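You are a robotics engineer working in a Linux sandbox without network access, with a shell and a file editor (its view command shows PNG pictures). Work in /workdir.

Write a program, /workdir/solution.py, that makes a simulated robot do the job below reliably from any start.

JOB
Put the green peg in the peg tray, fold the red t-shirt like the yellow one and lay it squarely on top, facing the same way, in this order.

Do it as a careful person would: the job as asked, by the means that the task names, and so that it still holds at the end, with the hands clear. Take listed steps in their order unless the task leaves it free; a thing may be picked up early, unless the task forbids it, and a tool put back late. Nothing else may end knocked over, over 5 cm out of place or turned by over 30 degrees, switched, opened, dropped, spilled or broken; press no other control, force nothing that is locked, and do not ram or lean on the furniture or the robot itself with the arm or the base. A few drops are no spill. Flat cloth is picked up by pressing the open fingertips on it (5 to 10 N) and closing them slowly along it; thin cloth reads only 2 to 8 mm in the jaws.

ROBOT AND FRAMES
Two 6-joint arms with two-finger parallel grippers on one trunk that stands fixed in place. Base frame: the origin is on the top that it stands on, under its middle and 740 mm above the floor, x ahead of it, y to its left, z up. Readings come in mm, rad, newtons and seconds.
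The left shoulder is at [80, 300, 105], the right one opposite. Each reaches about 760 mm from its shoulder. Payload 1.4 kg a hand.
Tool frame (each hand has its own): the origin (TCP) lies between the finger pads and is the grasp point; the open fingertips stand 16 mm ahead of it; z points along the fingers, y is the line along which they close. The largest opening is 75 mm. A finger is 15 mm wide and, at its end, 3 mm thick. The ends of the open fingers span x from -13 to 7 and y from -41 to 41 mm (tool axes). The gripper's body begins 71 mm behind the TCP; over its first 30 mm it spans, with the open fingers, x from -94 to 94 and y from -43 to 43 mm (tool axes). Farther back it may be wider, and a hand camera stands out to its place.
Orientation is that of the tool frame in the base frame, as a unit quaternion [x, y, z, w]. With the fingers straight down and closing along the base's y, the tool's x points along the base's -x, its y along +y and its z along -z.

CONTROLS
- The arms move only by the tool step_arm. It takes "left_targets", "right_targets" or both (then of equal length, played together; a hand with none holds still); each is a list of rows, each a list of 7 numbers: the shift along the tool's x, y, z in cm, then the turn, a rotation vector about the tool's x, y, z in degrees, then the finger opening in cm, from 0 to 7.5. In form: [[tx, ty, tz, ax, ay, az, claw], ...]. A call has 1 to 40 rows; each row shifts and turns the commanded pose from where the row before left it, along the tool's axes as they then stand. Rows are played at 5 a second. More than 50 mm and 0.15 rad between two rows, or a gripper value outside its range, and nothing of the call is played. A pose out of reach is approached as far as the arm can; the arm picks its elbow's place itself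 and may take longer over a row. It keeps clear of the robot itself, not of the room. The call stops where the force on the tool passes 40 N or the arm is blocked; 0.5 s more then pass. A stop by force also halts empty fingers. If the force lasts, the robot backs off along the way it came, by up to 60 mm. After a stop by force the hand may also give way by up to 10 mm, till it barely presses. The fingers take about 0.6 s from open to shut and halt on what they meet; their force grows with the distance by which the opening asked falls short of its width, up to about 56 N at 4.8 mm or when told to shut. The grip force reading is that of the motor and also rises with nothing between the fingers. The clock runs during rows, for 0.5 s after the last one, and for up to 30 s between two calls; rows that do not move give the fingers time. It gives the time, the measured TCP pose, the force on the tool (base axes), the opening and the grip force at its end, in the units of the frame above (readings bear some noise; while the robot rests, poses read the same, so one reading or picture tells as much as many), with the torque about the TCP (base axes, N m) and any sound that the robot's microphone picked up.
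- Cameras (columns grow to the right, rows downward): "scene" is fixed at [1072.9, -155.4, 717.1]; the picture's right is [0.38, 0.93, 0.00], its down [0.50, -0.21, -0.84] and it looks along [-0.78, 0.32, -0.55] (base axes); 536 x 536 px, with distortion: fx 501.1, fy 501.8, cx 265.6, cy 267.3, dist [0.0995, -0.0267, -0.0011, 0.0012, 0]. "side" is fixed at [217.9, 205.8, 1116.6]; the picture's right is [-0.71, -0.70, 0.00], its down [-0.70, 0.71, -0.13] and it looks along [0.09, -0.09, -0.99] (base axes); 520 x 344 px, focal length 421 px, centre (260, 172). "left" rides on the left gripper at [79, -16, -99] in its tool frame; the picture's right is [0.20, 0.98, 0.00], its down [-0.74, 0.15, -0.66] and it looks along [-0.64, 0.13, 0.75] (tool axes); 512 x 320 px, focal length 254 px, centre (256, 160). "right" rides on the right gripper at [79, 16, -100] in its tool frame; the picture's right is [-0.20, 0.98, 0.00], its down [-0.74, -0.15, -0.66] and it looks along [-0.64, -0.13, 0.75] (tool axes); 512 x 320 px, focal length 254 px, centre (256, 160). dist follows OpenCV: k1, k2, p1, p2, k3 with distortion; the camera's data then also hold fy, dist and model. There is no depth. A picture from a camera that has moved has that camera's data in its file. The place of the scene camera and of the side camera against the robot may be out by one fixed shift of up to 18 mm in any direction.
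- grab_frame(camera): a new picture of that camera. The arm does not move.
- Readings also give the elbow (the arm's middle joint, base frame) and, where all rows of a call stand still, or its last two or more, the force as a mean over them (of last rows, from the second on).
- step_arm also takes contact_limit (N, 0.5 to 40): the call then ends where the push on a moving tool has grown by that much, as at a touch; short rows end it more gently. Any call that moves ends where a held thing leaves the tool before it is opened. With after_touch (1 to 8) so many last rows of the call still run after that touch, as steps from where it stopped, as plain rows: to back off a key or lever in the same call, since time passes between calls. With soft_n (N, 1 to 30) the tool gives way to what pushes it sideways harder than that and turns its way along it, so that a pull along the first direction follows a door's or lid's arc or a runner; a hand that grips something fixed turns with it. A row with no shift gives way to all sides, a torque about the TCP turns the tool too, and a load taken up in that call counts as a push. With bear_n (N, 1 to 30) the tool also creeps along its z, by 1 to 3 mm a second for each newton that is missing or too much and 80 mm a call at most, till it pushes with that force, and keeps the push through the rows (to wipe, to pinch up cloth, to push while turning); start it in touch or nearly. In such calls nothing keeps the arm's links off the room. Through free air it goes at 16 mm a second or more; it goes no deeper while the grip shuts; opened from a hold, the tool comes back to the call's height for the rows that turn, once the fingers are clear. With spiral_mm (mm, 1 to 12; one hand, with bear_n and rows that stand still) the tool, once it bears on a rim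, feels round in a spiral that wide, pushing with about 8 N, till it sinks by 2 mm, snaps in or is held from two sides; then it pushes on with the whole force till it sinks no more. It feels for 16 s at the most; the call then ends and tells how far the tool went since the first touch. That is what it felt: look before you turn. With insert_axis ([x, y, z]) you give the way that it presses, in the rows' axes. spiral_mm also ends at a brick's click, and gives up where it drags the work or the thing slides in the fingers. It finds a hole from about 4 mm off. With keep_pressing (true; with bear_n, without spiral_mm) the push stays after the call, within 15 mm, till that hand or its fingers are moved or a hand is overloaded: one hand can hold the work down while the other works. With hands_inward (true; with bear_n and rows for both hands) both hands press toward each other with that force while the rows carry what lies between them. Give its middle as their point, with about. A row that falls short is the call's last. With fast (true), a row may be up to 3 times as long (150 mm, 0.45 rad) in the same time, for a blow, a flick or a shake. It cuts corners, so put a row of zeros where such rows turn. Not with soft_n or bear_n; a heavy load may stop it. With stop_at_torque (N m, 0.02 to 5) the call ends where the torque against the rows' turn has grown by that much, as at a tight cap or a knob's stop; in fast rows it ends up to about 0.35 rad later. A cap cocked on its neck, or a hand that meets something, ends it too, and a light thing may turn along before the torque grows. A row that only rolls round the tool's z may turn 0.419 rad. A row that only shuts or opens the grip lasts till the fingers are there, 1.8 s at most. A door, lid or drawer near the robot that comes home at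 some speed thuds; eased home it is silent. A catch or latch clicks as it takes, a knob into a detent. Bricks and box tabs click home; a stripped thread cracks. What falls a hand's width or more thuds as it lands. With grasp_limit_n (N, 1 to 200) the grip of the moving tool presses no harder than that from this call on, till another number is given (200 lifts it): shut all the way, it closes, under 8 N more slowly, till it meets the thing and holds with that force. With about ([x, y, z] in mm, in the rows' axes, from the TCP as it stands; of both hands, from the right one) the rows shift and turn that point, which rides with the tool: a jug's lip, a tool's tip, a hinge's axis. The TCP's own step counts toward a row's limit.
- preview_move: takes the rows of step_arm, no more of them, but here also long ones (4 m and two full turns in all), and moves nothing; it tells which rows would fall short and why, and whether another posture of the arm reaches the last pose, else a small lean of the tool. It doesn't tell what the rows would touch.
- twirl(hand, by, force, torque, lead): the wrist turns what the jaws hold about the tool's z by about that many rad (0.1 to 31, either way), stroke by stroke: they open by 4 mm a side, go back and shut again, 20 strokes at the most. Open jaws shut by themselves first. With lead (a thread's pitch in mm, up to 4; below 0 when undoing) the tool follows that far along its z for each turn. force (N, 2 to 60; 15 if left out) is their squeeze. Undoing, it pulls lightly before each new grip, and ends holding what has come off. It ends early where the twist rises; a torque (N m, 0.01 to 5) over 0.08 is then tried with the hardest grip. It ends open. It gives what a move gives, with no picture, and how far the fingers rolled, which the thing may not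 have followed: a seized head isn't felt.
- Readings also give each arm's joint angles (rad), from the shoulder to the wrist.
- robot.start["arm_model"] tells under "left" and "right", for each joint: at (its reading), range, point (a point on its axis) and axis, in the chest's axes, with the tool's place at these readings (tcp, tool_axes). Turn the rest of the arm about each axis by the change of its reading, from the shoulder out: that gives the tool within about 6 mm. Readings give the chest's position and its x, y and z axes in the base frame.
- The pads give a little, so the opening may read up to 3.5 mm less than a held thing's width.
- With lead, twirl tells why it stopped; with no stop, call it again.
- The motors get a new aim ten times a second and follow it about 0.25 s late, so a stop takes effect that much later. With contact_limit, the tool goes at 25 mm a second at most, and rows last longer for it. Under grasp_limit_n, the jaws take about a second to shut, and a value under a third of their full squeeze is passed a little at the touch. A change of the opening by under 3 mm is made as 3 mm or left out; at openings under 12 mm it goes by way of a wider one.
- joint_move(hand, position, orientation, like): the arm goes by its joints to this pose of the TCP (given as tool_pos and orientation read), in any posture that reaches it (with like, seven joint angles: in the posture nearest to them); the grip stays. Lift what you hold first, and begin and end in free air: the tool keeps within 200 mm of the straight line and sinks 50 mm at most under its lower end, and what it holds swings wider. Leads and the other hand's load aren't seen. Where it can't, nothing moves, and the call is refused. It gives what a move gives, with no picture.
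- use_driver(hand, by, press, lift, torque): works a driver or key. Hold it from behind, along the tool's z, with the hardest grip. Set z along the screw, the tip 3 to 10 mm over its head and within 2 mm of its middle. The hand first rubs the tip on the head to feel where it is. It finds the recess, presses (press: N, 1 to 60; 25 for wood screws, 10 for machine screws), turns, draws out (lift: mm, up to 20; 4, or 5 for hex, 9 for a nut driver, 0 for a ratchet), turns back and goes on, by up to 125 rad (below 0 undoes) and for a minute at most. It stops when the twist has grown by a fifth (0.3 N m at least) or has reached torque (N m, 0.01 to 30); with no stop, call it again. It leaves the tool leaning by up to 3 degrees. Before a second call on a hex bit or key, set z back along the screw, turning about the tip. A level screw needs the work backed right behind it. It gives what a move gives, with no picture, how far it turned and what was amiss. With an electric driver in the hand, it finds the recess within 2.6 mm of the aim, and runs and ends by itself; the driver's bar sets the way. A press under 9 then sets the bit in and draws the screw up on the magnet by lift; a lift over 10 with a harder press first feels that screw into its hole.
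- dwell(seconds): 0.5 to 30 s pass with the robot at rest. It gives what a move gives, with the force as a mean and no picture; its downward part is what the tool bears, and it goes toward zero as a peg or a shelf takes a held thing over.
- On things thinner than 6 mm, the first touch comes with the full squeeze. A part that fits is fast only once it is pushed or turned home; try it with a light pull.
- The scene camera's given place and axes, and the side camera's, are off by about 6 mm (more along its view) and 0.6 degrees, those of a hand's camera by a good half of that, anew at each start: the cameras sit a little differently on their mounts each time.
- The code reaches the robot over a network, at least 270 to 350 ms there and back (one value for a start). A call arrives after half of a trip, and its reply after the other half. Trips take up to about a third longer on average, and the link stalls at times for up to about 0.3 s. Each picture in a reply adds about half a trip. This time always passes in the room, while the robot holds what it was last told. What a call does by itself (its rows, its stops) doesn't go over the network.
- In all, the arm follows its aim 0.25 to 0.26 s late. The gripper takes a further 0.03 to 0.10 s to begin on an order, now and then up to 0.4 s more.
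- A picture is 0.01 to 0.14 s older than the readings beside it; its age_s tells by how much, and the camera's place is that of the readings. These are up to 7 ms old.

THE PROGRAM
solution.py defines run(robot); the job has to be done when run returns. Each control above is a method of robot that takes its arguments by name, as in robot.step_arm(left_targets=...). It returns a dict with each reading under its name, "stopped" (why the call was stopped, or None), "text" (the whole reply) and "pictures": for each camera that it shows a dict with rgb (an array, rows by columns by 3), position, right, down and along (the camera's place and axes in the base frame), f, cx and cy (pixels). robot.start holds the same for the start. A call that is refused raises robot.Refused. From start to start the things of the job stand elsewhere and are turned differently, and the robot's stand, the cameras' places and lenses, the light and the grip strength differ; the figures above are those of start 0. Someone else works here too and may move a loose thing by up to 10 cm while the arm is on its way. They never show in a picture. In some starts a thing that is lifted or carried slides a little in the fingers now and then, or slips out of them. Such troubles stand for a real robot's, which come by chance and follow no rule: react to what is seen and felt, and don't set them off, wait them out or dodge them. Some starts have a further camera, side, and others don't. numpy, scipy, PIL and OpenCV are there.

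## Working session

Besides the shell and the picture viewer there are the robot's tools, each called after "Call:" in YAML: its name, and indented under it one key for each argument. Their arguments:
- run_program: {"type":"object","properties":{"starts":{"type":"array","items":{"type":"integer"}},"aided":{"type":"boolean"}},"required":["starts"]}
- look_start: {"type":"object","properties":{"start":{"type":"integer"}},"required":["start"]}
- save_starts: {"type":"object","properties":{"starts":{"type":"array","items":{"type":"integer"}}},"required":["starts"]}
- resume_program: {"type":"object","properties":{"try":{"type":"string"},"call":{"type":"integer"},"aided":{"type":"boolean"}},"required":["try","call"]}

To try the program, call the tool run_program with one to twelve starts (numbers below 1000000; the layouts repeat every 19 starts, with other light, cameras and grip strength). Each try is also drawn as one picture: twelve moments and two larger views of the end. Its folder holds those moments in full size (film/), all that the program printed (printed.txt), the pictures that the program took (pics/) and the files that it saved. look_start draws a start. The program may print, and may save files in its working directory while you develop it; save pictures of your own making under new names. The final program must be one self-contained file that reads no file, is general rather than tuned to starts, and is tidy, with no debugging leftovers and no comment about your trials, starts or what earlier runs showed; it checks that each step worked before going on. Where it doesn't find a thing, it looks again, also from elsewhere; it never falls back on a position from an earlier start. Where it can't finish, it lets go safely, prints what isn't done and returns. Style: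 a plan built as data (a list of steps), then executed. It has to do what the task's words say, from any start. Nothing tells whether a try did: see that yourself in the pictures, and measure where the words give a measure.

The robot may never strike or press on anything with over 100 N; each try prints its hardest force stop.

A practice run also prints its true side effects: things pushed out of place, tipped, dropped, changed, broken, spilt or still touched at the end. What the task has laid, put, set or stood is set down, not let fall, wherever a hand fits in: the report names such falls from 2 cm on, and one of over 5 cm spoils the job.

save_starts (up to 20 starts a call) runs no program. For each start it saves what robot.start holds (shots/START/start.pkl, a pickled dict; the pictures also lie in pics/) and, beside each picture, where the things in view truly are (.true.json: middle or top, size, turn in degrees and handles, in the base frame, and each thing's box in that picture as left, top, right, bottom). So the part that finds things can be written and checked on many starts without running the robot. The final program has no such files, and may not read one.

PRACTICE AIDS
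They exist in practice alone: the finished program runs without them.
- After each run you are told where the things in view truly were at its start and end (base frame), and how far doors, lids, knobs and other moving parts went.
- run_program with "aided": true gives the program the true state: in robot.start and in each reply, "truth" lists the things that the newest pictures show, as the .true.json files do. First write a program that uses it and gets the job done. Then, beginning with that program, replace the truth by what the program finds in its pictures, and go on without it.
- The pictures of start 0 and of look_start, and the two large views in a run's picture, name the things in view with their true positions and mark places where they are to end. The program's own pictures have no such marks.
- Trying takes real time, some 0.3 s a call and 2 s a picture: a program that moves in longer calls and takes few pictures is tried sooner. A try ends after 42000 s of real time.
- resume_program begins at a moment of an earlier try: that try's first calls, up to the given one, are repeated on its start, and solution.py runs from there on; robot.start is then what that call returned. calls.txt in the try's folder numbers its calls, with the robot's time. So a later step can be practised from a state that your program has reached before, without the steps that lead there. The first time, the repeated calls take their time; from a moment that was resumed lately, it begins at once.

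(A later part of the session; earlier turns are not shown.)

```bash
cd /workdir; cat src/5_job.py
```

```text
# ----------------------------------------------------------------------------------- the job

VAR = dict(length=219, line=78, apex=151, high=168, skew=8, end=68, taut=8, inset=18, drift=25, half=2.9, lay=(3.2, 4.3))

PEG_LENGTH, PEG_TOP, TRAY_TOP, PILE_TOP, PACKET_TOP = 100.0, 16.0, 30.0, 42.0, 64.0
PILE_SIZE = (216.0, 176.0)
FOLDED = np.array([[-108, -88], [92, -88], [108, -48], [100, 0], [108, 48], [92, 88], [-108, 88]], float)

# How the spread t-shirt lies: its outline, the direction from hem to collar, the nearer neck point, and its length.
Lie = namedtuple("Lie", "outline up neck length")


def pair(middle, angle, span):
    return {"left": middle + toward(angle) * span / 2, "right": middle - toward(angle) * span / 2}


def lifting(pinches, top, turn):
    """Stations from the pinches up to the places top, rising first."""
    stations = []
    for part, rise in ((0.0, 0.2), (0.1, 0.45), (0.3, 0.75), (0.6, 0.97)):
        start = {hand: pinch.point for hand, pinch in pinches.items()}
        lines = [places["left"] - places["right"] for places in (start, top)]
        middle = sum((1 - part) * start[hand] + part * top[hand] for hand in HANDS) / 2
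        span = length(lines[0] * FLAT) + (length(lines[1] * FLAT) - length(lines[0] * FLAT)) * part
        places = pair(middle * FLAT, bearing(lines[0]) + turn * (part + rise) / 2, span)
        stations.append(Station({hand: places[hand] + rise * top[hand][2] * UP for hand in HANDS}, turn * (part + rise) / 2))
    return stations


class Job(Bench):
    """The steps of the job, each with the check that tells from the overview whether it is done."""

    def __init__(self, robot):
        super().__init__(robot)
        self.tray = self.pile = self.home = self.middle = None
        self.spreads, self.pile_moved, self.laid = 0, False, False

    # The peg

    def peg_in_tray(self):
        self.tray = self.find_box(TRAY_COLOURS, TRAY_TOP, ((125, 185), (65, 115)))
        self.find_pile()
        green = (GRID[self.map(["green"], PEG_TOP) > 0] - self.tray.centre) @ turned(self.tray.angle)
        return (np.abs(green[:, :2]) < np.divide(self.tray.size, 2)).all(1).sum() * CELL ** 2 > 500

    def take_peg(self):
        """Take the peg by its middle.  Returns the hand's miss there."""
        arms = self.arms
        peg = self.find_box(["green"], PEG_TOP - 4, ((75, 135), (8, 34)))
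        posture, pinches = self.stance({"left": Pinch(peg.centre * FLAT + 4 * UP, left_of(toward(peg.angle)))})
        arms.travel(arms.shifted(posture, 62 * UP + 14 * left_of(pinches["left"].closing)), 70)
        seen = peg._replace(size=(PEG_LENGTH, 18))
        for glance in range(3):
            last, seen = seen, self.find_again(self.grab("left"), ["green"], seen)
            if glance and length(seen.centre - last.centre) < 9:
                break
            closing = left_of(toward(seen.angle))
            closing *= np.sign(closing @ pinches["left"].closing)
            posture = arms.through(posture, [{"left": gripping(seen.centre * FLAT + 4 * UP, closing)}])[0][0]
            self.settle(posture, 52)
        arms.move([Leg([arms.shifted(posture, 6 * UP)], 52, 14), Leg([posture], 52, 8), Leg([posture], 0)], grasp_limit_n=25)
        if not 11 < arms.opening("left") < 22:
            raise Setback("the peg is not between the fingers")
        self.taken = posture
        return np.clip((seen.centre - peg.centre) * FLAT, -25, 25)

    def put_peg(self):
        arms, miss = self.arms, self.take_peg()
        tray = self.tray._replace(centre=self.tray.centre + miss / 2)
        posture, pinches = self.stance({"left": Pinch(tray.centre * FLAT + 10 * UP, left_of(toward(tray.angle)))})
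        closing = pinches["left"].closing
        arms.travel(arms.shifted(posture, 95 * UP + 25 * left_of(closing) - 60 * closing), 0)
        if arms.opening("left") < 11:
            raise Setback("the peg slipped from the fingers")
        view = self.grab("left")
        tray = self.find_again(view, TRAY_COLOURS[:2], tray)
        closing = left_of(toward(tray.angle)) * np.sign(left_of(toward(tray.angle)) @ closing)
        other = GRID[(view.map(["blue"], 18) > 0) & (np.linalg.norm(GRID - tray.centre * FLAT, axis=2) < 70)]
        aside = -13 * np.sign((other.mean(0) - tray.centre) @ closing) if len(other) > 30 else 0
        tip = arms.pose("left")[0]
        ahead = (GRID[view.map(["green"], tip[2] + 10) > 0] - tip) @ left_of(closing)
        slid = np.clip(np.percentile(ahead, 99.5) - PEG_LENGTH / 2, -30, 30) if len(ahead) > 20 else 0
        place = tray.centre * FLAT + aside * closing - slid * left_of(closing) + 10 * UP
        posture = arms.through(posture, [{"left": gripping(place, closing)}])[0][0]
        arms.move([Leg([arms.shifted(posture, 60 * UP)], 0, 25)])
        self.settle(arms.shifted(posture, 8 * UP), 0)
        arms.move([Leg([arms.shifted(posture, 6 * UP)], 0, 14), Leg([posture], 0, 8), Leg([posture], 27),
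                   Leg([arms.shifted(posture, 50 * UP)], 27, 20)], grasp_limit_n=200)
        self.offset, self.taken = self.offset + np.clip(0.6 * miss + 0.4 * (tray.centre - self.tray.centre), -25, 25), None

    # The pile

    def find_folded(self, colour, height):
        """The folded t-shirt of that colour, with its angle toward the collar."""
        field = self.map([colour], height)
        field[GRID[..., 1] > -20] = np.minimum(field[GRID[..., 1] > -20], 0)
        outlines = blobs(field, 6000)
        if not outlines or (field > 0).sum() * CELL ** 2 < 12000:
            raise Unseen("the pile is not in view")
        centre, angle = outlines[0].mean(0), math.pi / 2
        for step, reach in ((4, 70), (1, 8)):
            centre, angle, _ = fit_shape(field, FOLDED, centre, angle + np.radians(step * np.arange(-7, 8)), reach, 200)
        return Box(centre * FLAT + height * UP, angle, PILE_SIZE)

    def find_pile(self):
        seen = self.find_folded("red", PACKET_TOP) if self.laid else self.find_folded("yellow", PILE_TOP - 3)
        if not self.laid or length((seen.centre - self.pile.centre) * FLAT) > 35:
            self.pile = seen
        self.arms.boxes = [self.tray, self.pile]
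        if not self.pile_moved:
            self.home = self.pile

    def room(self):
        """How far along the table is free up to the pile."""
        return (self.pile.centre + corners_of(self.pile.size) @ turned(self.pile.angle)[:, :2].T)[:, 0].min() - 5

    def draw_pile(self, goal, angle):
        """Slide the pile to goal under the closed left fingertips, and turn it to angle on the way."""
        arms, way, self.pile_moved = self.arms, unit((goal - self.pile.centre) * FLAT), True
        lead = 42 * way - 9 * INWARD + PILE_TOP * UP
        places = np.linspace(self.pile.centre * FLAT + lead, goal * FLAT + lead + 27 * way, 6)
        posture, spots = self.stance({"left": Pinch(places[0], left_of(unit((places.mean(0) - FOOT["left"]) * FLAT)))})
        turns = np.linspace(0, np.clip(angle - self.pile.angle, -0.25, 0.25), len(places))
        postures = arms.through(posture, [{"left": gripping(place, turned(turn) @ spots["left"].closing)}
                                          for place, turn in zip(places, turns)])[0]
        self.touch(posture, 0, 14)
        arms.move([Leg([pressing(one, 14) for one in postures], 0, 14)], most=2 * WATCHED_ROWS)
        arms.move([Leg([arms.shifted(arms.posture(["left"]), 25 * UP)], 0, 14), Leg([arms.raised(postures[-1], 130)], 0)])

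    def push_pile(self):
        """Push the pile home by the middle of its lowest t-shirt, with the open left fingertips brushing the table."""
        arms, pile, miss = self.arms, self.pile, self.misses["left"] * FLAT
        way = toward(np.clip(bearing(self.home.centre - pile.centre), -0.25, 0.25))
        rear = pile.centre * FLAT + 94 * left_of(toward(pile.angle)) + miss
        ends = np.array([rear - 42 * way, self.home.centre * FLAT - 102 * way + miss])
        pointing, arms.boxes = 0.22 * way - UP, [self.tray]
        route = [Leg([Station({"left": place}, pointing=pointing) for place in ends], 0)]
        posture, spots = self.stance({"left": Pinch(ends[0], left_of(way), pointing=pointing)}, route)
        arms.travel(arms.shifted(posture, 45 * UP), 0)
        flank = (GRID[self.grab("left").map(["yellow", "blue"], 15) > 0] - rear) @ turned(pile.angle)
        flank = flank[(np.abs(flank[:, :2]) < (170, 45)).all(1), 0]
        if len(flank) < 200:
            raise Setback("the pile is not where it was")
        aside = np.clip(np.percentile(flank, (2, 98)).mean(), -25, 25) * toward(pile.angle)
        self.touch(arms.shifted(posture, aside), 72, 4)
        level = aim = arms.pose("left")[0][2] + 1
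        for index, place in enumerate(np.linspace(*ends + aside, math.ceil(length(ends[1] - ends[0]) / 42) + 1)):
            posture = arms.through(posture, [{"left": gripping(place + aim * UP, spots["left"].closing, pointing)}])[0][0]
            arms.move([Leg([posture], 72, 14)])
            aim = np.clip(aim - np.clip(0.9 * (arms.pose("left")[0][2] - level), -2, 8) * (index > 0), level - 16, level + 2)
        posture = arms.shifted(arms.posture(["left"]), 4 * UP - 30 * way)
        arms.move([Leg([posture], 72, 14), Leg([arms.raised(posture, 130)], 72)])

    def has_room(self):
        self.find_pile()
        return self.room() > 470

    def make_room(self):
        self.draw_pile(self.pile.centre + (530 - self.room()) * ALONG, self.pile.angle)

    def near_place(self):
        """Where both hands reach the pile, next to the t-shirt."""
        return at(np.clip(np.percentile(self.cloth()[:, 0], 97) + 112, 395, 425), self.edge + 160)

    def pile_is_near(self):
        self.find_pile()
        return (np.abs(self.pile.centre - self.near_place())[:2] < (24, 30)).all()

    def fetch_pile(self):
        self.draw_pile(self.near_place(), math.radians(88))

    def pile_is_home(self):
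        self.find_pile()
        return length((self.home.centre - self.pile.centre) * FLAT) < 42

    def return_pile(self):
        if not self.laid:
            self.draw_pile(self.home.centre, self.home.angle)
        elif (self.home.centre - self.pile.centre) @ ALONG > 30:
            self.push_pile()
        else:
            raise Stuck("it stands to one side of its place")

    # The t-shirt

    def heap_is_open(self):
        return cv2.contourArea(np.float32(self.cloth()[:, :2])) > 68000

    def open_heap(self):
        """Lift the heap by its far ends, let it hang past the table's edge and draw it back over that edge."""
        outline, edge = self.cloth(14), self.edge
        gaps = np.linalg.norm(outline[::2, None] - outline[::2], axis=2)
        ends = sorted(outline[::2][list(np.unravel_index(gaps.argmax(), gaps.shape))], key=lambda end: end @ at(1, 1))
        ends = [farthest(outline, end - other) for end, other in (ends, ends[::-1])]
        line = unit(ends[1] - ends[0])
        pinches = {"right": Pinch(ends[0] + 15 * line + UP, line, 55, 10 * line),
                   "left": Pinch(ends[1] - 19 * line + UP, left_of(line), 55, -10 * line)}
        span, middle, last = gaps.max() + 22, np.clip(self.room() - 280, 200, 230), min(edge + 305, -50)
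        way = [(edge - 75, 315, 0), (edge - 75, 185, 0), (edge - 20, 75, 0), (edge + 80, 38, 0), (edge + 180, 36, 0.04),
               (last - 37, 30, 0.14), (last, 10, 0.2)]
        stations = [Station(pair(at(middle, inward, up), angle, span - 2 * index), angle - bearing(line))
                    for index, (inward, up, angle) in enumerate(way)]
        route = [Leg(lifting(pinches, stations[0].places, -bearing(line)) + stations, 0)]
        self.take(pinches, route, 14)
        self.lead(route)
        self.release(stations[-1], 50)

    def lie(self):
        outline = self.cloth()
        corner = farthest(outline, at(-1, -0.8))
        seam, along_seam = line_through(stretch(outline, corner, -40, -190))
        hem, along_hem = line_through(stretch(outline, corner, 40, 190))
        up = unit(along_seam - left_of(along_hem))
        neck = farthest(outline[np.abs((outline - seam) @ left_of(up) - 110) < 40], up)
        return Lie(outline, up, neck, abs((neck - hem) @ left_of(along_hem)))

    def lies_spread(self):
        return self.spreads > 0 and self.lie().length > (372 if self.spreads < 3 else 335)

    def spread(self):
        """Hang the t-shirt from a hem corner and the sleeve on its side, and draw it face up over the table's edge."""
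        outline, edge = self.cloth(), self.edge
        sleeve = farthest(outline[outline[:, 0] > outline[:, 0].mean()], at(0.5, 1))
        hem = farthest(outline, at(-1, 0.9)) if self.spreads else farthest(outline[outline[:, 1] < edge + 180], at(1, -0.35))
        line = unit(sleeve - hem)
        if hem[1] < edge + 10:
            hem = hem + line * (edge + 10 - hem[1]) / line[1]
        inside = left_of(line) * np.sign(left_of(line) @ (outline.mean(0) - hem))
        pinches = {"right": Pinch(hem + 20 * inside + 28 * line + 3 * UP, line, 46, 8 * inside, sweep=23 * line),
                   "left": Pinch(sleeve + 20 * inward_at(outline, sleeve) + 2 * UP, left_of(line), 46, 8 * inward_at(outline, sleeve))}
        span = max(length(pinches["right"].point + 23 * line - pinches["left"].point) - 5, 290)
        rise, last, start = 50, min(edge + 305, -45), np.clip(self.room() - 420, 100, 130)
        way = [(edge - 70, 310, 0, rise), (edge - 70, 180, 0, rise), (edge - 25, 70, 0.45 * rise, 0.8 * rise),
               (edge + 70, 38, 0.85 * rise, 0.45 * rise), (edge + 190, 36, rise, 15), (last - 35, 30, rise, 5), (last, 10, rise, 0)]
        stations = []
        for inward, up, ahead, above in way:
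            ahead = min(ahead, 0.5 * (start + span - 245) - 72 - inward)
            along = math.sqrt(span ** 2 - ahead ** 2 - above ** 2)
            stations.append(Station({"right": at(start, inward, up), "left": at(start + along, inward + ahead, up + above)},
                                    math.atan2(ahead, along) - bearing(line)))
        route = [Leg(lifting(pinches, stations[0].places, -bearing(line)) + stations, 0)]
        self.take(pinches, route)
        self.spreads += 1
        self.lead(route)
        self.release(stations[-1], 46)

    def lies_halved(self):
        return self.middle is not None and 190 < np.ptp(np.percentile(self.cloth(8)[:, 0], (2, 98))) < 285

    def fold_in_half(self):
        """Lift the t-shirt by the line across its middle and lay it down with the hem half underneath."""
        if self.middle is not None and not self.lies_spread():
            raise Stuck("the t-shirt lies neither spread nor halved")
        (outline, up, neck, _), edge = self.lie(), self.edge
        across, middle = left_of(up), neck - VAR["length"] * up
        right, left = (crossing(outline, middle, side * across) - 22 * side * across for side in (-1, 1))
        right += across * max(0, edge + 26 - right[1])
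        left = right + across * min(np.clip((neck - right) @ across - 178 - edge, 185, 250), length(left - right))
        pinches = {"left": Pinch(left + 3 * UP, up, 42, -8 * across, VAR["half"]),
                   "right": Pinch(right + 3 * UP, up, 42, 8 * across, VAR["half"])}
        span, start = length(left - right) + 2, (left + right) / 2
        end = at(100, min(-104 - span / 2, edge + 165))
        top = end + 260 * ALONG
        lift = [Station(pair((1 - part) * start + part * top + height * UP, bearing(across) - part * bearing(up), span),
                        -part * bearing(up), hinge=across) for part, height in ((0, 50), (0.05, 120), (0.3, 200), (0.7, 255), (1, 252))]
        way = [(228, 222, 0.24), (185, 190, 0.48), (135, 152, 0.6), (75, 100, 0.6), (28, 45, 0.6), (0, 20, 0.6)]
        laying = [Station(pair(end + ahead * ALONG + height * UP, math.pi / 2, span), -bearing(up), -UP + lean * ALONG, across)
                  for ahead, height, lean in way]
        self.take(pinches, [Leg(lift + laying, 0)])
        self.middle = end + 100 * ALONG + ((neck - start) @ across + 48) * INWARD
        self.lead([Leg(lift, 0, 40)])
        self.lead([Leg(laying, 0, 32)])
        self.release(laying[-1], 30, -26 * ALONG)

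    def misses_at_pile(self, ending):
        """Touch the pile in the attitude of the ending posture, and see from its edges how far each hand misses there."""
        arms, pile, misses = self.arms, self.pile, {}
        middle = sum(pose_of(hand, joints)[0] for hand, joints in ending.items()) / 2
        self.touch(arms.shifted(ending, pile.centre * FLAT - 45 * left_of(toward(pile.angle)) + PILE_TOP * UP - middle), 0, 5)
        for hand in HANDS:
            tip = arms.pose(hand)[0]
            rise = np.clip(tip[2] - PILE_TOP, -25, 25)
            seen = self.map(["yellow"], PILE_TOP + rise - 7, [self.grab(hand)])
            misses[hand] = self.displacement(seen, "yellow", pile.centre[2], tip, np.zeros(3)) + (rise + 3) * UP
        arms.park()
        return misses

    def lies_on_pile(self):
        if not self.laid:
            return False
        local = (self.cloth(PACKET_TOP) - self.pile.centre) @ turned(self.pile.angle)
        ends = np.percentile(local[:, :2], (4, 96), axis=0) * [[-1], [1]]
        return np.abs(ends - np.divide(self.pile.size, 2)).max() < 25

    def lay_on_pile(self):
        """Lift the halved t-shirt by one side fold.  Draw its other side onto the pile and lay the middle back over it."""
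        if self.laid or not self.lies_halved():
            raise Stuck("the t-shirt lies neither halved on the table nor squarely on the pile")
        outline, pile = self.cloth(8), self.pile
        fold, side = line_through(stretch(outline, crossing(outline, self.middle, -ALONG), -100, 60))
        up = -left_of(side)
        expected = self.middle + (VAR["length"] - (self.middle - fold) @ up) * up + 8 * UP
        neck, clarity = self.views[0].collar(expected, up, 36)
        neck = neck if clarity > 0.2 else expected
        foot, span = fold + side * ((neck - fold) @ side - VAR["line"]) + 22 * up, 133
        pinches = {"right": Pinch(foot + 4 * UP, side, 50, 8 * up, VAR["lay"][0]),
                   "left": Pinch(foot + span * up + 4 * UP, side, 50, -15 * up, VAR["lay"][1])}
        collar, turn = toward(pile.angle), pile.angle - bearing(up)
        across, start = left_of(collar), foot + span / 2 * up
        taut = span + VAR["taut"]
        centre = pile.centre * FLAT + collar * (taut / 2 + VAR["inset"] - pile.size[0] / 2 - ((neck - fold) @ up - 218) / 2)

        def station(beyond, height, lead=0.0):
            places = pair(centre + beyond * across + (PILE_TOP + height) * UP + lead * VAR["drift"] * collar, pile.angle, taut)
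            places["right"] += lead * VAR["skew"] * (across + UP)
            return Station(places, turn, hinge=up)

        apex, high = VAR["apex"], VAR["high"]
        inward = [station(*one) for one in ((-95, 330), (-50, 290), (25, 225, 0.5), (85, 212, 1), (apex - 13, high + 22, 1), (apex, high, 1))]
        outward = [station(*one) for one in ((apex - 51, high - 5, 1), (apex - 115, 103, 0.7), (4, 54, 0.3), (-42, 42), (-VAR["end"], 24))]
        top = sum(inward[0].places.values()) / 2
        lift = [Station(pair((1 - part) * start + part * top * FLAT + back * side + rise * top[2] * UP, bearing(up) + swing * turn, span + 4),
                        swing * turn, hinge=up)
                for part, back, rise, swing in ((0, 5, 0.15, 0), (0, 25, 0.4, 0), (0.1, 60, 0.7, 0.05), (0.4, 50, 0.95, 0.35), (0.7, 25, 1, 0.7))]
        stations = lift + inward + outward
        posture, self.pinches = self.stance(pinches, [Leg(stations, 0)])
        goals = [{hand: goal_at(one, hand, pinch, 0) for hand, pinch in self.pinches.items()} for one in stations]
        there = self.misses_at_pile(self.arms.through(posture, goals)[0][-1])

        view = self.line_up(posture, 6, {"left": 50 * side + 18 * up + 22 * UP})["left"]
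        seen, clarity = view.collar(neck + self.misses["left"], up, 30)
        if clarity > 0.25:
            off = side * ((seen - neck - self.misses["left"]) @ side)
            self.misses = {"left": self.misses["left"] + off, "right": self.misses["right"] + off / 2}
        self.pinch(posture)
        self.lead([Leg(lift[:3], 0, 40)])
        self.misses = there
        self.lead([Leg(lift[3:] + inward[:1], 0, 40)])
        self.lead([Leg(inward[1:], 0, 30)])
        self.lead([Leg(outward, 0, 28)])
        self.laid = True
        self.release(outward[-1], 32, -26 * across)


# ---------------------------------------------------------------------------------- the plan

# A step: what it achieves, how, how to tell that it is done, and the earlier step without which it is left out.
Step = namedtuple("Step", "words act done needs", defaults=(None,))
TRIES = 5

PLAN = [
    Step("put the green peg in the tray", Job.put_peg, Job.peg_in_tray),
    Step("make room for the red t-shirt", Job.make_room, Job.has_room),
    Step("open the heap", Job.open_heap, Job.heap_is_open),
    Step("spread the t-shirt face up", Job.spread, Job.lies_spread, Job.open_heap),
    Step("fold it in half", Job.fold_in_half, Job.lies_halved, Job.spread),
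    Step("bring the pile within reach of both hands", Job.fetch_pile, Job.pile_is_near, Job.fold_in_half),
    Step("fold its sides and lay it squarely on the pile", Job.lay_on_pile, Job.lies_on_pile, Job.fetch_pile),
    Step("put the pile back in its place", Job.return_pile, Job.pile_is_home),
]


def work_at(job, step):
    """Work at a step until it is seen to be done.  Returns what stood in its way, or None."""
    trouble, fresh = None, bool(job.views)
    for tries_left in range(TRIES, -1, -1):
        try:
            if trouble:
                job.let_go()
            if trouble or not fresh:
                job.look(isinstance(trouble, Unseen))
            trouble, fresh = None, False
            if step.done(job):
                return None
            if tries_left:
                step.act(job)
        except Stuck as reason:
            return reason
        except (Setback, ValueError, IndexError, AttributeError, cv2.error) as error:
            trouble = error
    return trouble or "it did not come out right"


def execute(job):
    undone = {}
    for step in PLAN:
        trouble = "an earlier step failed" if step.needs in undone else work_at(job, step)
        if trouble:
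            undone[step.act] = "Not done: %s (%s)." % (step.words, trouble)
    print("\n".join(undone.values()) or "Done.")
```

```bash
cd /workdir; cat src/1_kin.py src/2_arms.py
```

```text
"""Put the green peg in its tray, then fold the red t-shirt and lay it on the pile.

Lengths are in mm.  All places are in the table's frame: the base frame turned so that ALONG runs
along the table's front edge, toward the pile, and INWARD away from that edge.  A hand's place is
that of its fingertips.
"""
import contextlib
import itertools
import math
import re
from collections import namedtuple

import cv2
import numpy as np
from scipy import ndimage
from scipy.spatial.transform import Rotation

# ---------------------------------------------------------------------------------- geometry

ALONG, INWARD, UP = np.eye(3)
FLAT = np.array([1.0, 1.0, 0.0])


def at(x, y, z=0.0):
    return np.array([x, y, z], float)


def length(vector):
    return float(np.linalg.norm(vector))


def unit(vector):
    return vector / max(length(vector), 1e-9)


def toward(angle):
    return at(math.cos(angle), math.sin(angle))


def bearing(vector):
    return math.atan2(vector[1], vector[0])


def left_of(vector):
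    return at(-vector[1], vector[0])


def turned(angle):
    return np.column_stack([toward(angle), left_of(toward(angle)), UP])


def wrapped(angle, period=2 * math.pi):
    return (angle + period / 2) % period - period / 2


# -------------------------------------------------------------------------------- kinematics

HANDS = ("left", "right")
MOUNT_ANGLE = math.pi / 4
TO_TABLE = turned(-MOUNT_ANGLE)
FOOT = {"left": TO_TABLE @ at(60, 300), "right": TO_TABLE @ at(60, -300)}
POLE = unit(TO_TABLE @ at(-0.28, 0, 1))
TIP = at(-3, 0, 16)
SHOULDER_OUT, SHOULDER_UP, UPPER_ARM, FOREARM, FOREARM_BEND = 20.0, 105.0, 264.0, 252.2, 0.2402
WRIST, HAND, CRANK = 74.0, 166.3 + TIP[2], 44.0 + TIP[0]
LOW = np.array([-2.5 - MOUNT_ANGLE, -1.53, 0.30, -1.535, -1.535, -2.059])
HIGH = np.array([2.5 - MOUNT_ANGLE, 2.05, 3.05, 1.535, 1.535, 2.059])
PARKED = {"left": np.array([0.55, -0.55, 1.9, 1.0, 0, 0]), "right": np.array([-1.45, -0.45, 1.8, 1.0, 0, 0])}

# Balls that cover a hand (tool axes) and, after them, the links behind it.
HAND_BALLS = np.array([[79, 0, -99], [30, 0, -120], [-44, 0, -105], [-70, 0, -88], [-20, 0, -45], [-44, 0, -166]]) - TIP
RADII = np.array([24, 18, 50, 40, 28, 45, 40, 48, 40, 42, 45, 55, 45.0])


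def chain(hand, joints):
    """Fingertip places, tool axes and covering balls for rows of (pan, shoulder, elbow, pitch, yaw, roll)."""
    pan, lift, bend, pitch, yaw, roll = np.atleast_2d(joints).T[:, :, None]
    out, side = np.cos(pan) * ALONG + np.sin(pan) * INWARD, np.cos(pan) * INWARD - np.sin(pan) * ALONG

    def ray(angle):
        return np.sin(angle) * out + np.cos(angle) * UP

    shoulder = FOOT[hand] + SHOULDER_UP * UP + SHOULDER_OUT * out
    elbow = shoulder + UPPER_ARM * ray(lift)
    wrist = elbow + FOREARM * ray(lift + bend - FOREARM_BEND)
    link, belly = ray(lift + bend + pitch), ray(lift + bend + pitch + math.pi / 2)
    knuckle = wrist + WRIST * link
    z, flank = np.cos(yaw) * link + np.sin(yaw) * side, np.cos(yaw) * side - np.sin(yaw) * link
    x, y = np.cos(roll) * belly + np.sin(roll) * flank, np.cos(roll) * flank - np.sin(roll) * belly
    tips, axes = knuckle + HAND * z + CRANK * x, np.stack([x, y, z], 2)
    links = [knuckle - 55 * belly, wrist, wrist - 35 * belly, (2 * wrist + elbow) / 3, (wrist + 2 * elbow) / 3,
             elbow, (elbow + shoulder) / 2]
    balls = np.concatenate([tips[:, None] + np.einsum("nij,kj->nki", axes, HAND_BALLS), np.stack(links, 1)], 1)
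    return tips, axes, balls


def pose_of(hand, joints):
    tips, axes, _ = chain(hand, joints)
    return tips[0], axes[0]


def reach_with(hand, tip, wrists):
    """Joints that bring the fingertips to tip with each row of (slope, yaw, roll), and the spans they need."""
    slope, yaw, roll = wrists.T
    ahead = WRIST + HAND * np.cos(yaw) - CRANK * np.sin(roll) * np.sin(yaw)
    aside = HAND * np.sin(yaw) + CRANK * np.sin(roll) * np.cos(yaw)
    offset = (tip - FOOT[hand]) * FLAT
    swing = np.arcsin(np.clip(aside / max(length(offset), 1.0), -0.99, 0.99))
    out = length(offset) * np.cos(swing) - SHOULDER_OUT - ahead * np.sin(slope) - CRANK * np.cos(roll) * np.cos(slope)
    up = tip[2] - SHOULDER_UP - ahead * np.cos(slope) + CRANK * np.cos(roll) * np.sin(slope)
    span = np.hypot(out, up)
    cosine = np.clip((span ** 2 - UPPER_ARM ** 2 - FOREARM ** 2) / (2 * UPPER_ARM * FOREARM), -0.999, 0.9999)
    bend = np.arccos(cosine) + FOREARM_BEND
    lift = np.arctan2(out, up) - np.arctan2(FOREARM * np.sqrt(1 - cosine ** 2), UPPER_ARM + FOREARM * cosine)
    return np.stack([bearing(offset) - swing, lift, bend, slope - lift - bend, yaw, roll], 1), span


def joints_for(hand, tip, axes):
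    x, _, z = axes.T
    out = unit((tip - HAND * z - CRANK * x - FOOT[hand]) * FLAT)
    slope = wrapped(math.atan2(z @ out, z[2]) - 2.5) + 2.5
    belly = math.cos(slope) * out - math.sin(slope) * UP
    yaw = math.asin(np.clip(z @ left_of(out), -1, 1))
    roll = math.atan2(x @ np.cross(z, belly), x @ belly)
    return reach_with(hand, tip, np.array([[slope, yaw, roll]]))[0][0]


# A hand's goal: where its fingertips go, and wishes (line in the tool, its direction, weight) for its attitude.
Goal = namedtuple("Goal", "tip wishes")
CLOSING, FINGERS = np.eye(3)[1:]


def gripping(tip, closing, pointing=-UP):
    """The goal with the fingers pointing that way and both fingertips level on the line of closing."""
    return Goal(tip, [(CLOSING, closing, at(4, 4, 30)), (FINGERS, unit(pointing), 2.0)])


def strain(hand, goal, wrists, boxes):
    """How far each candidate wrist misses the wishes, the joint ranges and the room it needs; and its balls."""
    joints, span = reach_with(hand, goal.tip, wrists)
    _, axes, balls = chain(hand, joints)
    near = balls[:, :9]
    terms = [weight * (axes @ line - direction) for line, direction, weight in goal.wishes]
    terms.append(0.6 * np.maximum(0, span - 498)[:, None])
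    terms.append(60 * np.maximum(0, np.maximum(LOW + 0.1 - joints, joints - HIGH + 0.1)))
    girth = np.interp(balls[:, :, 2], (130, 190), (78, 62))
    overlaps = [RADII + 5 - balls[:, :, 2], RADII + girth - np.linalg.norm(np.cross(balls, POLE), axis=2)]
    for other, foot in FOOT.items():
        count, room = (6, 80) if other == hand else (9, 70)
        overlaps.append(RADII[:count] + room - np.linalg.norm((balls[:, :count] - foot) * FLAT, axis=2))
    for box in boxes:
        outside = np.abs((near - box.centre * FLAT) @ turned(box.angle)) - at(*np.divide(box.size, 2), box.centre[2])
        overlaps.append(RADII[:9] + 5 - np.linalg.norm(np.maximum(0, outside), axis=2))
    return np.concatenate(terms + [0.3 * np.maximum(0, overlap) for overlap in overlaps], 1), balls


def solve(goals, start, boxes, idle=None, keep=0.25):
    """The posture near start that best meets the hands' goals, and its remaining strain."""
    first = np.concatenate([[start[hand][1:4].sum(), *start[hand][4:]] for hand in goals])
    count = len(first)
    resting = [chain(hand, joints)[2] for hand, joints in (idle or {}).items()]

    def residuals(wrists):
        terms, bodies = [keep * (wrists - first)], list(resting)
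        for index, (hand, goal) in enumerate(goals.items()):
            term, balls = strain(hand, goal, wrists[:, 3 * index:3 * index + 3], boxes)
            terms.append(term)
            bodies.append(balls)
        if len(bodies) == 2:
            gaps = np.linalg.norm(bodies[0][:, :, None] - bodies[1][:, None], axis=3) - RADII[:, None] - RADII
            terms.append(0.15 * np.maximum(0, 35 - gaps).reshape(len(wrists), -1))
        return np.concatenate(terms, 1)

    wrists, probes = first, np.vstack([np.zeros(count), 1e-5 * np.eye(count)])
    for _ in range(30):
        rows = residuals(wrists + probes)
        slopes = (rows[1:] - rows[0]) / 1e-5
        step = -np.linalg.solve(slopes @ slopes.T + 0.3 * np.eye(count), slopes @ rows[0])
        trials = wrists + np.outer([0, 1, 0.5, 0.25, 0.1, 0.03], step * min(1, 0.5 / (np.abs(step).max() + 1e-9)))
        costs = (residuals(trials) ** 2).sum(1)
        wrists = trials[costs.argmin()]
        if costs.min() > costs[0] - 1e-3:
            break
    posture = {hand: reach_with(hand, goal.tip, wrists[None, 3 * index:3 * index + 3])[0][0]
               for index, (hand, goal) in enumerate(goals.items())}
    return posture, float((residuals(wrists[None])[0, count:] ** 2).sum())


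def solve_afresh(hand, goal, boxes):
    """One arm's best joints for a goal, from whichever way round the wrist gets there."""
    slope = 2.9 - max(0.0, goal.tip[2] - 100) / 250
    seeds = reach_with(hand, goal.tip, np.array([[slope, 0, roll] for roll in (-1.4, 0, 1.4)]))[0]
    return min((solve({hand: goal}, {hand: seed}, boxes, keep=0.02) for seed in seeds), key=lambda found: found[1])


# ------------------------------------------------------------------------------------ motion

FRICTION = np.radians([0.45, 0.8, 0.9, 2.2, 2.0, 1.3])
SAG = np.radians([0, 0.3, -0.2, 0.6, 0, 0])
STIFFNESS = 1000.0 * np.array([80, 80, 80, 10, 10, 10])
FULL_STEP, FULL_TURN, MOST_ROWS, WATCHED_ROWS = 46.0, 0.14, 40, 14
CLEAR_HEIGHT, DEEPEST, HOLDING = 115.0, 46.0, 0.7

# A stretch of motion: postures to pass, the finger opening at its end, and the longest step of a row.
Leg = namedtuple("Leg", "postures opening step rows", defaults=(FULL_STEP, 1))


class Setback(Exception):
    """A step did not go as planned; the scene has to be looked at again."""


class Unseen(Setback):
    """A thing does not show in the pictures; it has to be looked for from other places."""


class Stuck(Setback):
    """Another go at the step would not help."""


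def pressing(posture, force):
    """The aim at which the soft joints make the fingertips bear straight down with force."""
    aims = {}
    for hand, joints in posture.items():
        heights = chain(hand, joints + np.vstack([np.zeros(6), 1e-4 * np.eye(6)]))[0][:, 2]
        levers = (heights[1:] - heights[0]) / 1e-4
        aims[hand] = joints - min(force, DEEPEST / (levers ** 2 / STIFFNESS).sum()) * levers / STIFFNESS
    return aims


def paced(aims, leg):
    """Poses along the joint aims, for each hand, spaced evenly and no farther apart than the leg allows."""
    knots = np.arange(len(aims))
    fine = np.linspace(0, knots[-1], 16 * knots[-1] + 1)

    def between(hand, places):
        joints = np.array([aim[hand] for aim in aims])
        return chain(hand, np.stack([np.interp(places, knots, column) for column in joints.T], 1))[:2]

    effort = np.full(len(fine) - 1, 1e-6)
    for hand in aims[0]:
        tips, axes = between(hand, fine)
        turns = np.arccos(np.clip((np.einsum("nij,nij->n", axes[1:], axes[:-1]) - 1) / 2, -1, 1))
        shifts = np.linalg.norm(np.diff(tips, axis=0), axis=1)
        effort = np.maximum(effort, np.maximum(shifts / leg.step, turns / (FULL_TURN * max(1, leg.step / FULL_STEP))))
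    total = np.concatenate([[0], np.cumsum(effort)])
    marks = np.linspace(0, total[-1], max(math.ceil(total[-1]), leg.rows) + 1)[1:]
    return {hand: list(zip(*between(hand, np.interp(marks, total, fine)))) for hand in aims[0]}


def rejoining(pose, step):
    """Two steps that lead from a pose to one of a path."""
    turn = Rotation.from_matrix(pose[1].T @ step[1]).as_rotvec()
    return [(pose[0] + part * (step[0] - pose[0]), pose[1] @ Rotation.from_rotvec(part * turn).as_matrix(), step[2])
            for part in (1 / 3, 2 / 3)]


class Arms:
    """Plans and plays the arms' moves, aiming each joint ahead by what its friction holds back."""

    def __init__(self, robot):
        self.robot, self.reading, self.boxes, self.astray = robot, robot.start, [], set()
        self.aim = {hand: self.pose(hand) for hand in HANDS}
        self.claw = {hand: min(75.0, self.opening(hand)) for hand in HANDS}
        self.lead = {hand: np.array([FRICTION - SAG, -FRICTION - SAG]) for hand in HANDS}

    def pose(self, hand):
        axes = TO_TABLE @ Rotation.from_quat(self.reading[hand + "_orientation"]).as_matrix()
        return TO_TABLE @ self.reading[hand + "_tool_pos"] + axes @ TIP, axes

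    def opening(self, hand):
        return self.reading[hand + "_opening"]

    def posture(self, hands=HANDS):
        return {hand: joints_for(hand, *self.pose(hand)) for hand in hands}

    def through(self, posture, stations, idle=None):
        """The postures that meet each station's goals in turn, from posture on, and their mean strain."""
        if idle is None:
            idle = self.posture([hand for hand in HANDS if hand not in posture])
        postures, total = [], 0.0
        for goals in stations:
            posture, cost = solve(goals, posture, self.boxes, idle)
            postures.append(posture)
            total += cost
        return postures, total / len(stations)

    def shifted(self, posture, shift):
        """The posture with the fingertips moved by shift (one for all, or one a hand) in the same attitude."""
        goals = {}
        for hand, joints in posture.items():
            tip, axes = pose_of(hand, joints)
            goals[hand] = Goal(tip + (shift[hand] if isinstance(shift, dict) else shift),
                               [(CLOSING, axes[:, 1], at(8, 8, 30)), (FINGERS, axes[:, 2], 4.0)])
        return self.through(posture, [goals])[0][0]

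    def raised(self, posture, height=CLEAR_HEIGHT):
        return self.shifted(posture, {hand: UP * max(0.0, height - pose_of(hand, joints)[0][2])
                                      for hand, joints in posture.items()})

    def travel(self, posture, opening):
        """Go to posture from above, over everything on the table."""
        way = [self.raised(self.posture(posture)), self.raised(posture), self.shifted(posture, 12 * UP)]
        self.move([Leg(way[:1], None), Leg(way[1:], opening), Leg([posture], opening, 12)], learn=True)

    def park(self):
        if any(np.abs(joints - PARKED[hand]).max() > 0.15 for hand, joints in self.posture().items()):
            self.move([Leg([self.raised(self.posture()), PARKED], None)])

    def move(self, legs, learn=False, **options):
        """Play the legs.  With learn, they end in free air: note how far the joints trail their aims there.

        After a call that broke off, that tells where the aim has got to instead.
        """
        hands = list(legs[0].postures[0])
        posture = self.posture(hands)
        aims = [{hand: joints_for(hand, *self.aim[hand]) for hand in hands}]
        lead = {hand: aims[0][hand] - posture[hand] for hand in hands}
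        run_up = {hand: np.zeros(6) for hand in hands}
        claw, paths = dict(self.claw), {hand: [] for hand in hands}
        for leg in legs:
            aims = aims[-1:]
            for following in leg.postures:
                for hand in hands:
                    change = following[hand] - posture[hand]
                    run_up[hand] = change + np.where(change * run_up[hand] >= 0, run_up[hand], 0)
                    lead[hand] = np.select([change > 0.002, change < -0.002], self.lead[hand], lead[hand])
                posture = following
                aims.append({hand: np.clip(posture[hand] + lead[hand], LOW + 0.01, HIGH - 0.01) for hand in hands})
            for hand, poses in paced(aims, leg).items():
                openings = np.linspace(claw[hand], claw[hand] if leg.opening is None else leg.opening, len(poses) + 1)
                paths[hand] += [(*pose, opening) for pose, opening in zip(poses, openings[1:])]
                claw[hand] = openings[-1]
        self.play(paths, fast=any(leg.step > FULL_STEP for leg in legs), **options)
        for hand, joints in self.posture(hands if learn else []).items():
            if hand in self.astray:
                self.aim[hand], self.astray = pose_of(hand, joints + lead[hand]), self.astray - {hand}
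                continue
            for known, moved in zip(self.lead[hand], (run_up[hand] > 0.03, run_up[hand] < -0.03)):
                known[moved] += 0.6 * np.clip(aims[-1][hand] - joints - known, -FRICTION, FRICTION)[moved]

    def rows(self, hand, path):
        rows = []
        for tip, axes, opening in path:
            last_tip, last_axes = self.aim[hand]
            shift = last_axes.T @ (tip - axes @ TIP - last_tip) + TIP
            turn = Rotation.from_matrix(last_axes.T @ axes).as_rotvec(degrees=True)
            rows.append([*(shift / 10).tolist(), *turn.tolist(), float(opening) / 10])
            self.aim[hand], self.claw[hand] = (tip, axes), opening
        return rows

    def play(self, paths, most=MOST_ROWS, **options):
        """Play each hand's poses in calls of at most so many rows; a thing that only shifts in the fingers does not end them."""
        while any(paths.values()):
            count = max(map(len, paths.values()))
            done = math.ceil(count / math.ceil(count / most))
            rows = {hand + "_targets": self.rows(hand, path[:done]) for hand, path in paths.items()}
            try:
                self.reading = self.robot.step_arm(**rows, **options)
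            except self.robot.Refused as refusal:
                self.reading = dict(self.robot.dwell(seconds=0.5), stopped=str(refusal))
            stopped = self.reading["stopped"]
            if stopped or "out of reach" in self.reading["text"]:
                self.aim.update({hand: self.pose(hand) for hand in paths})
                shifted = re.search(r"row (\d+).*left the tool", stopped or "")
                if not shifted or min(map(self.opening, paths)) < HOLDING:
                    self.astray |= set(paths)
                    raise Setback(stopped or "a pose was out of reach")
                done = int(shifted[1]) - 1
            paths = {hand: path[done:] for hand, path in paths.items()}
            if stopped:
                paths = {hand: rejoining(self.aim[hand], path[0]) + path for hand, path in paths.items()}
```

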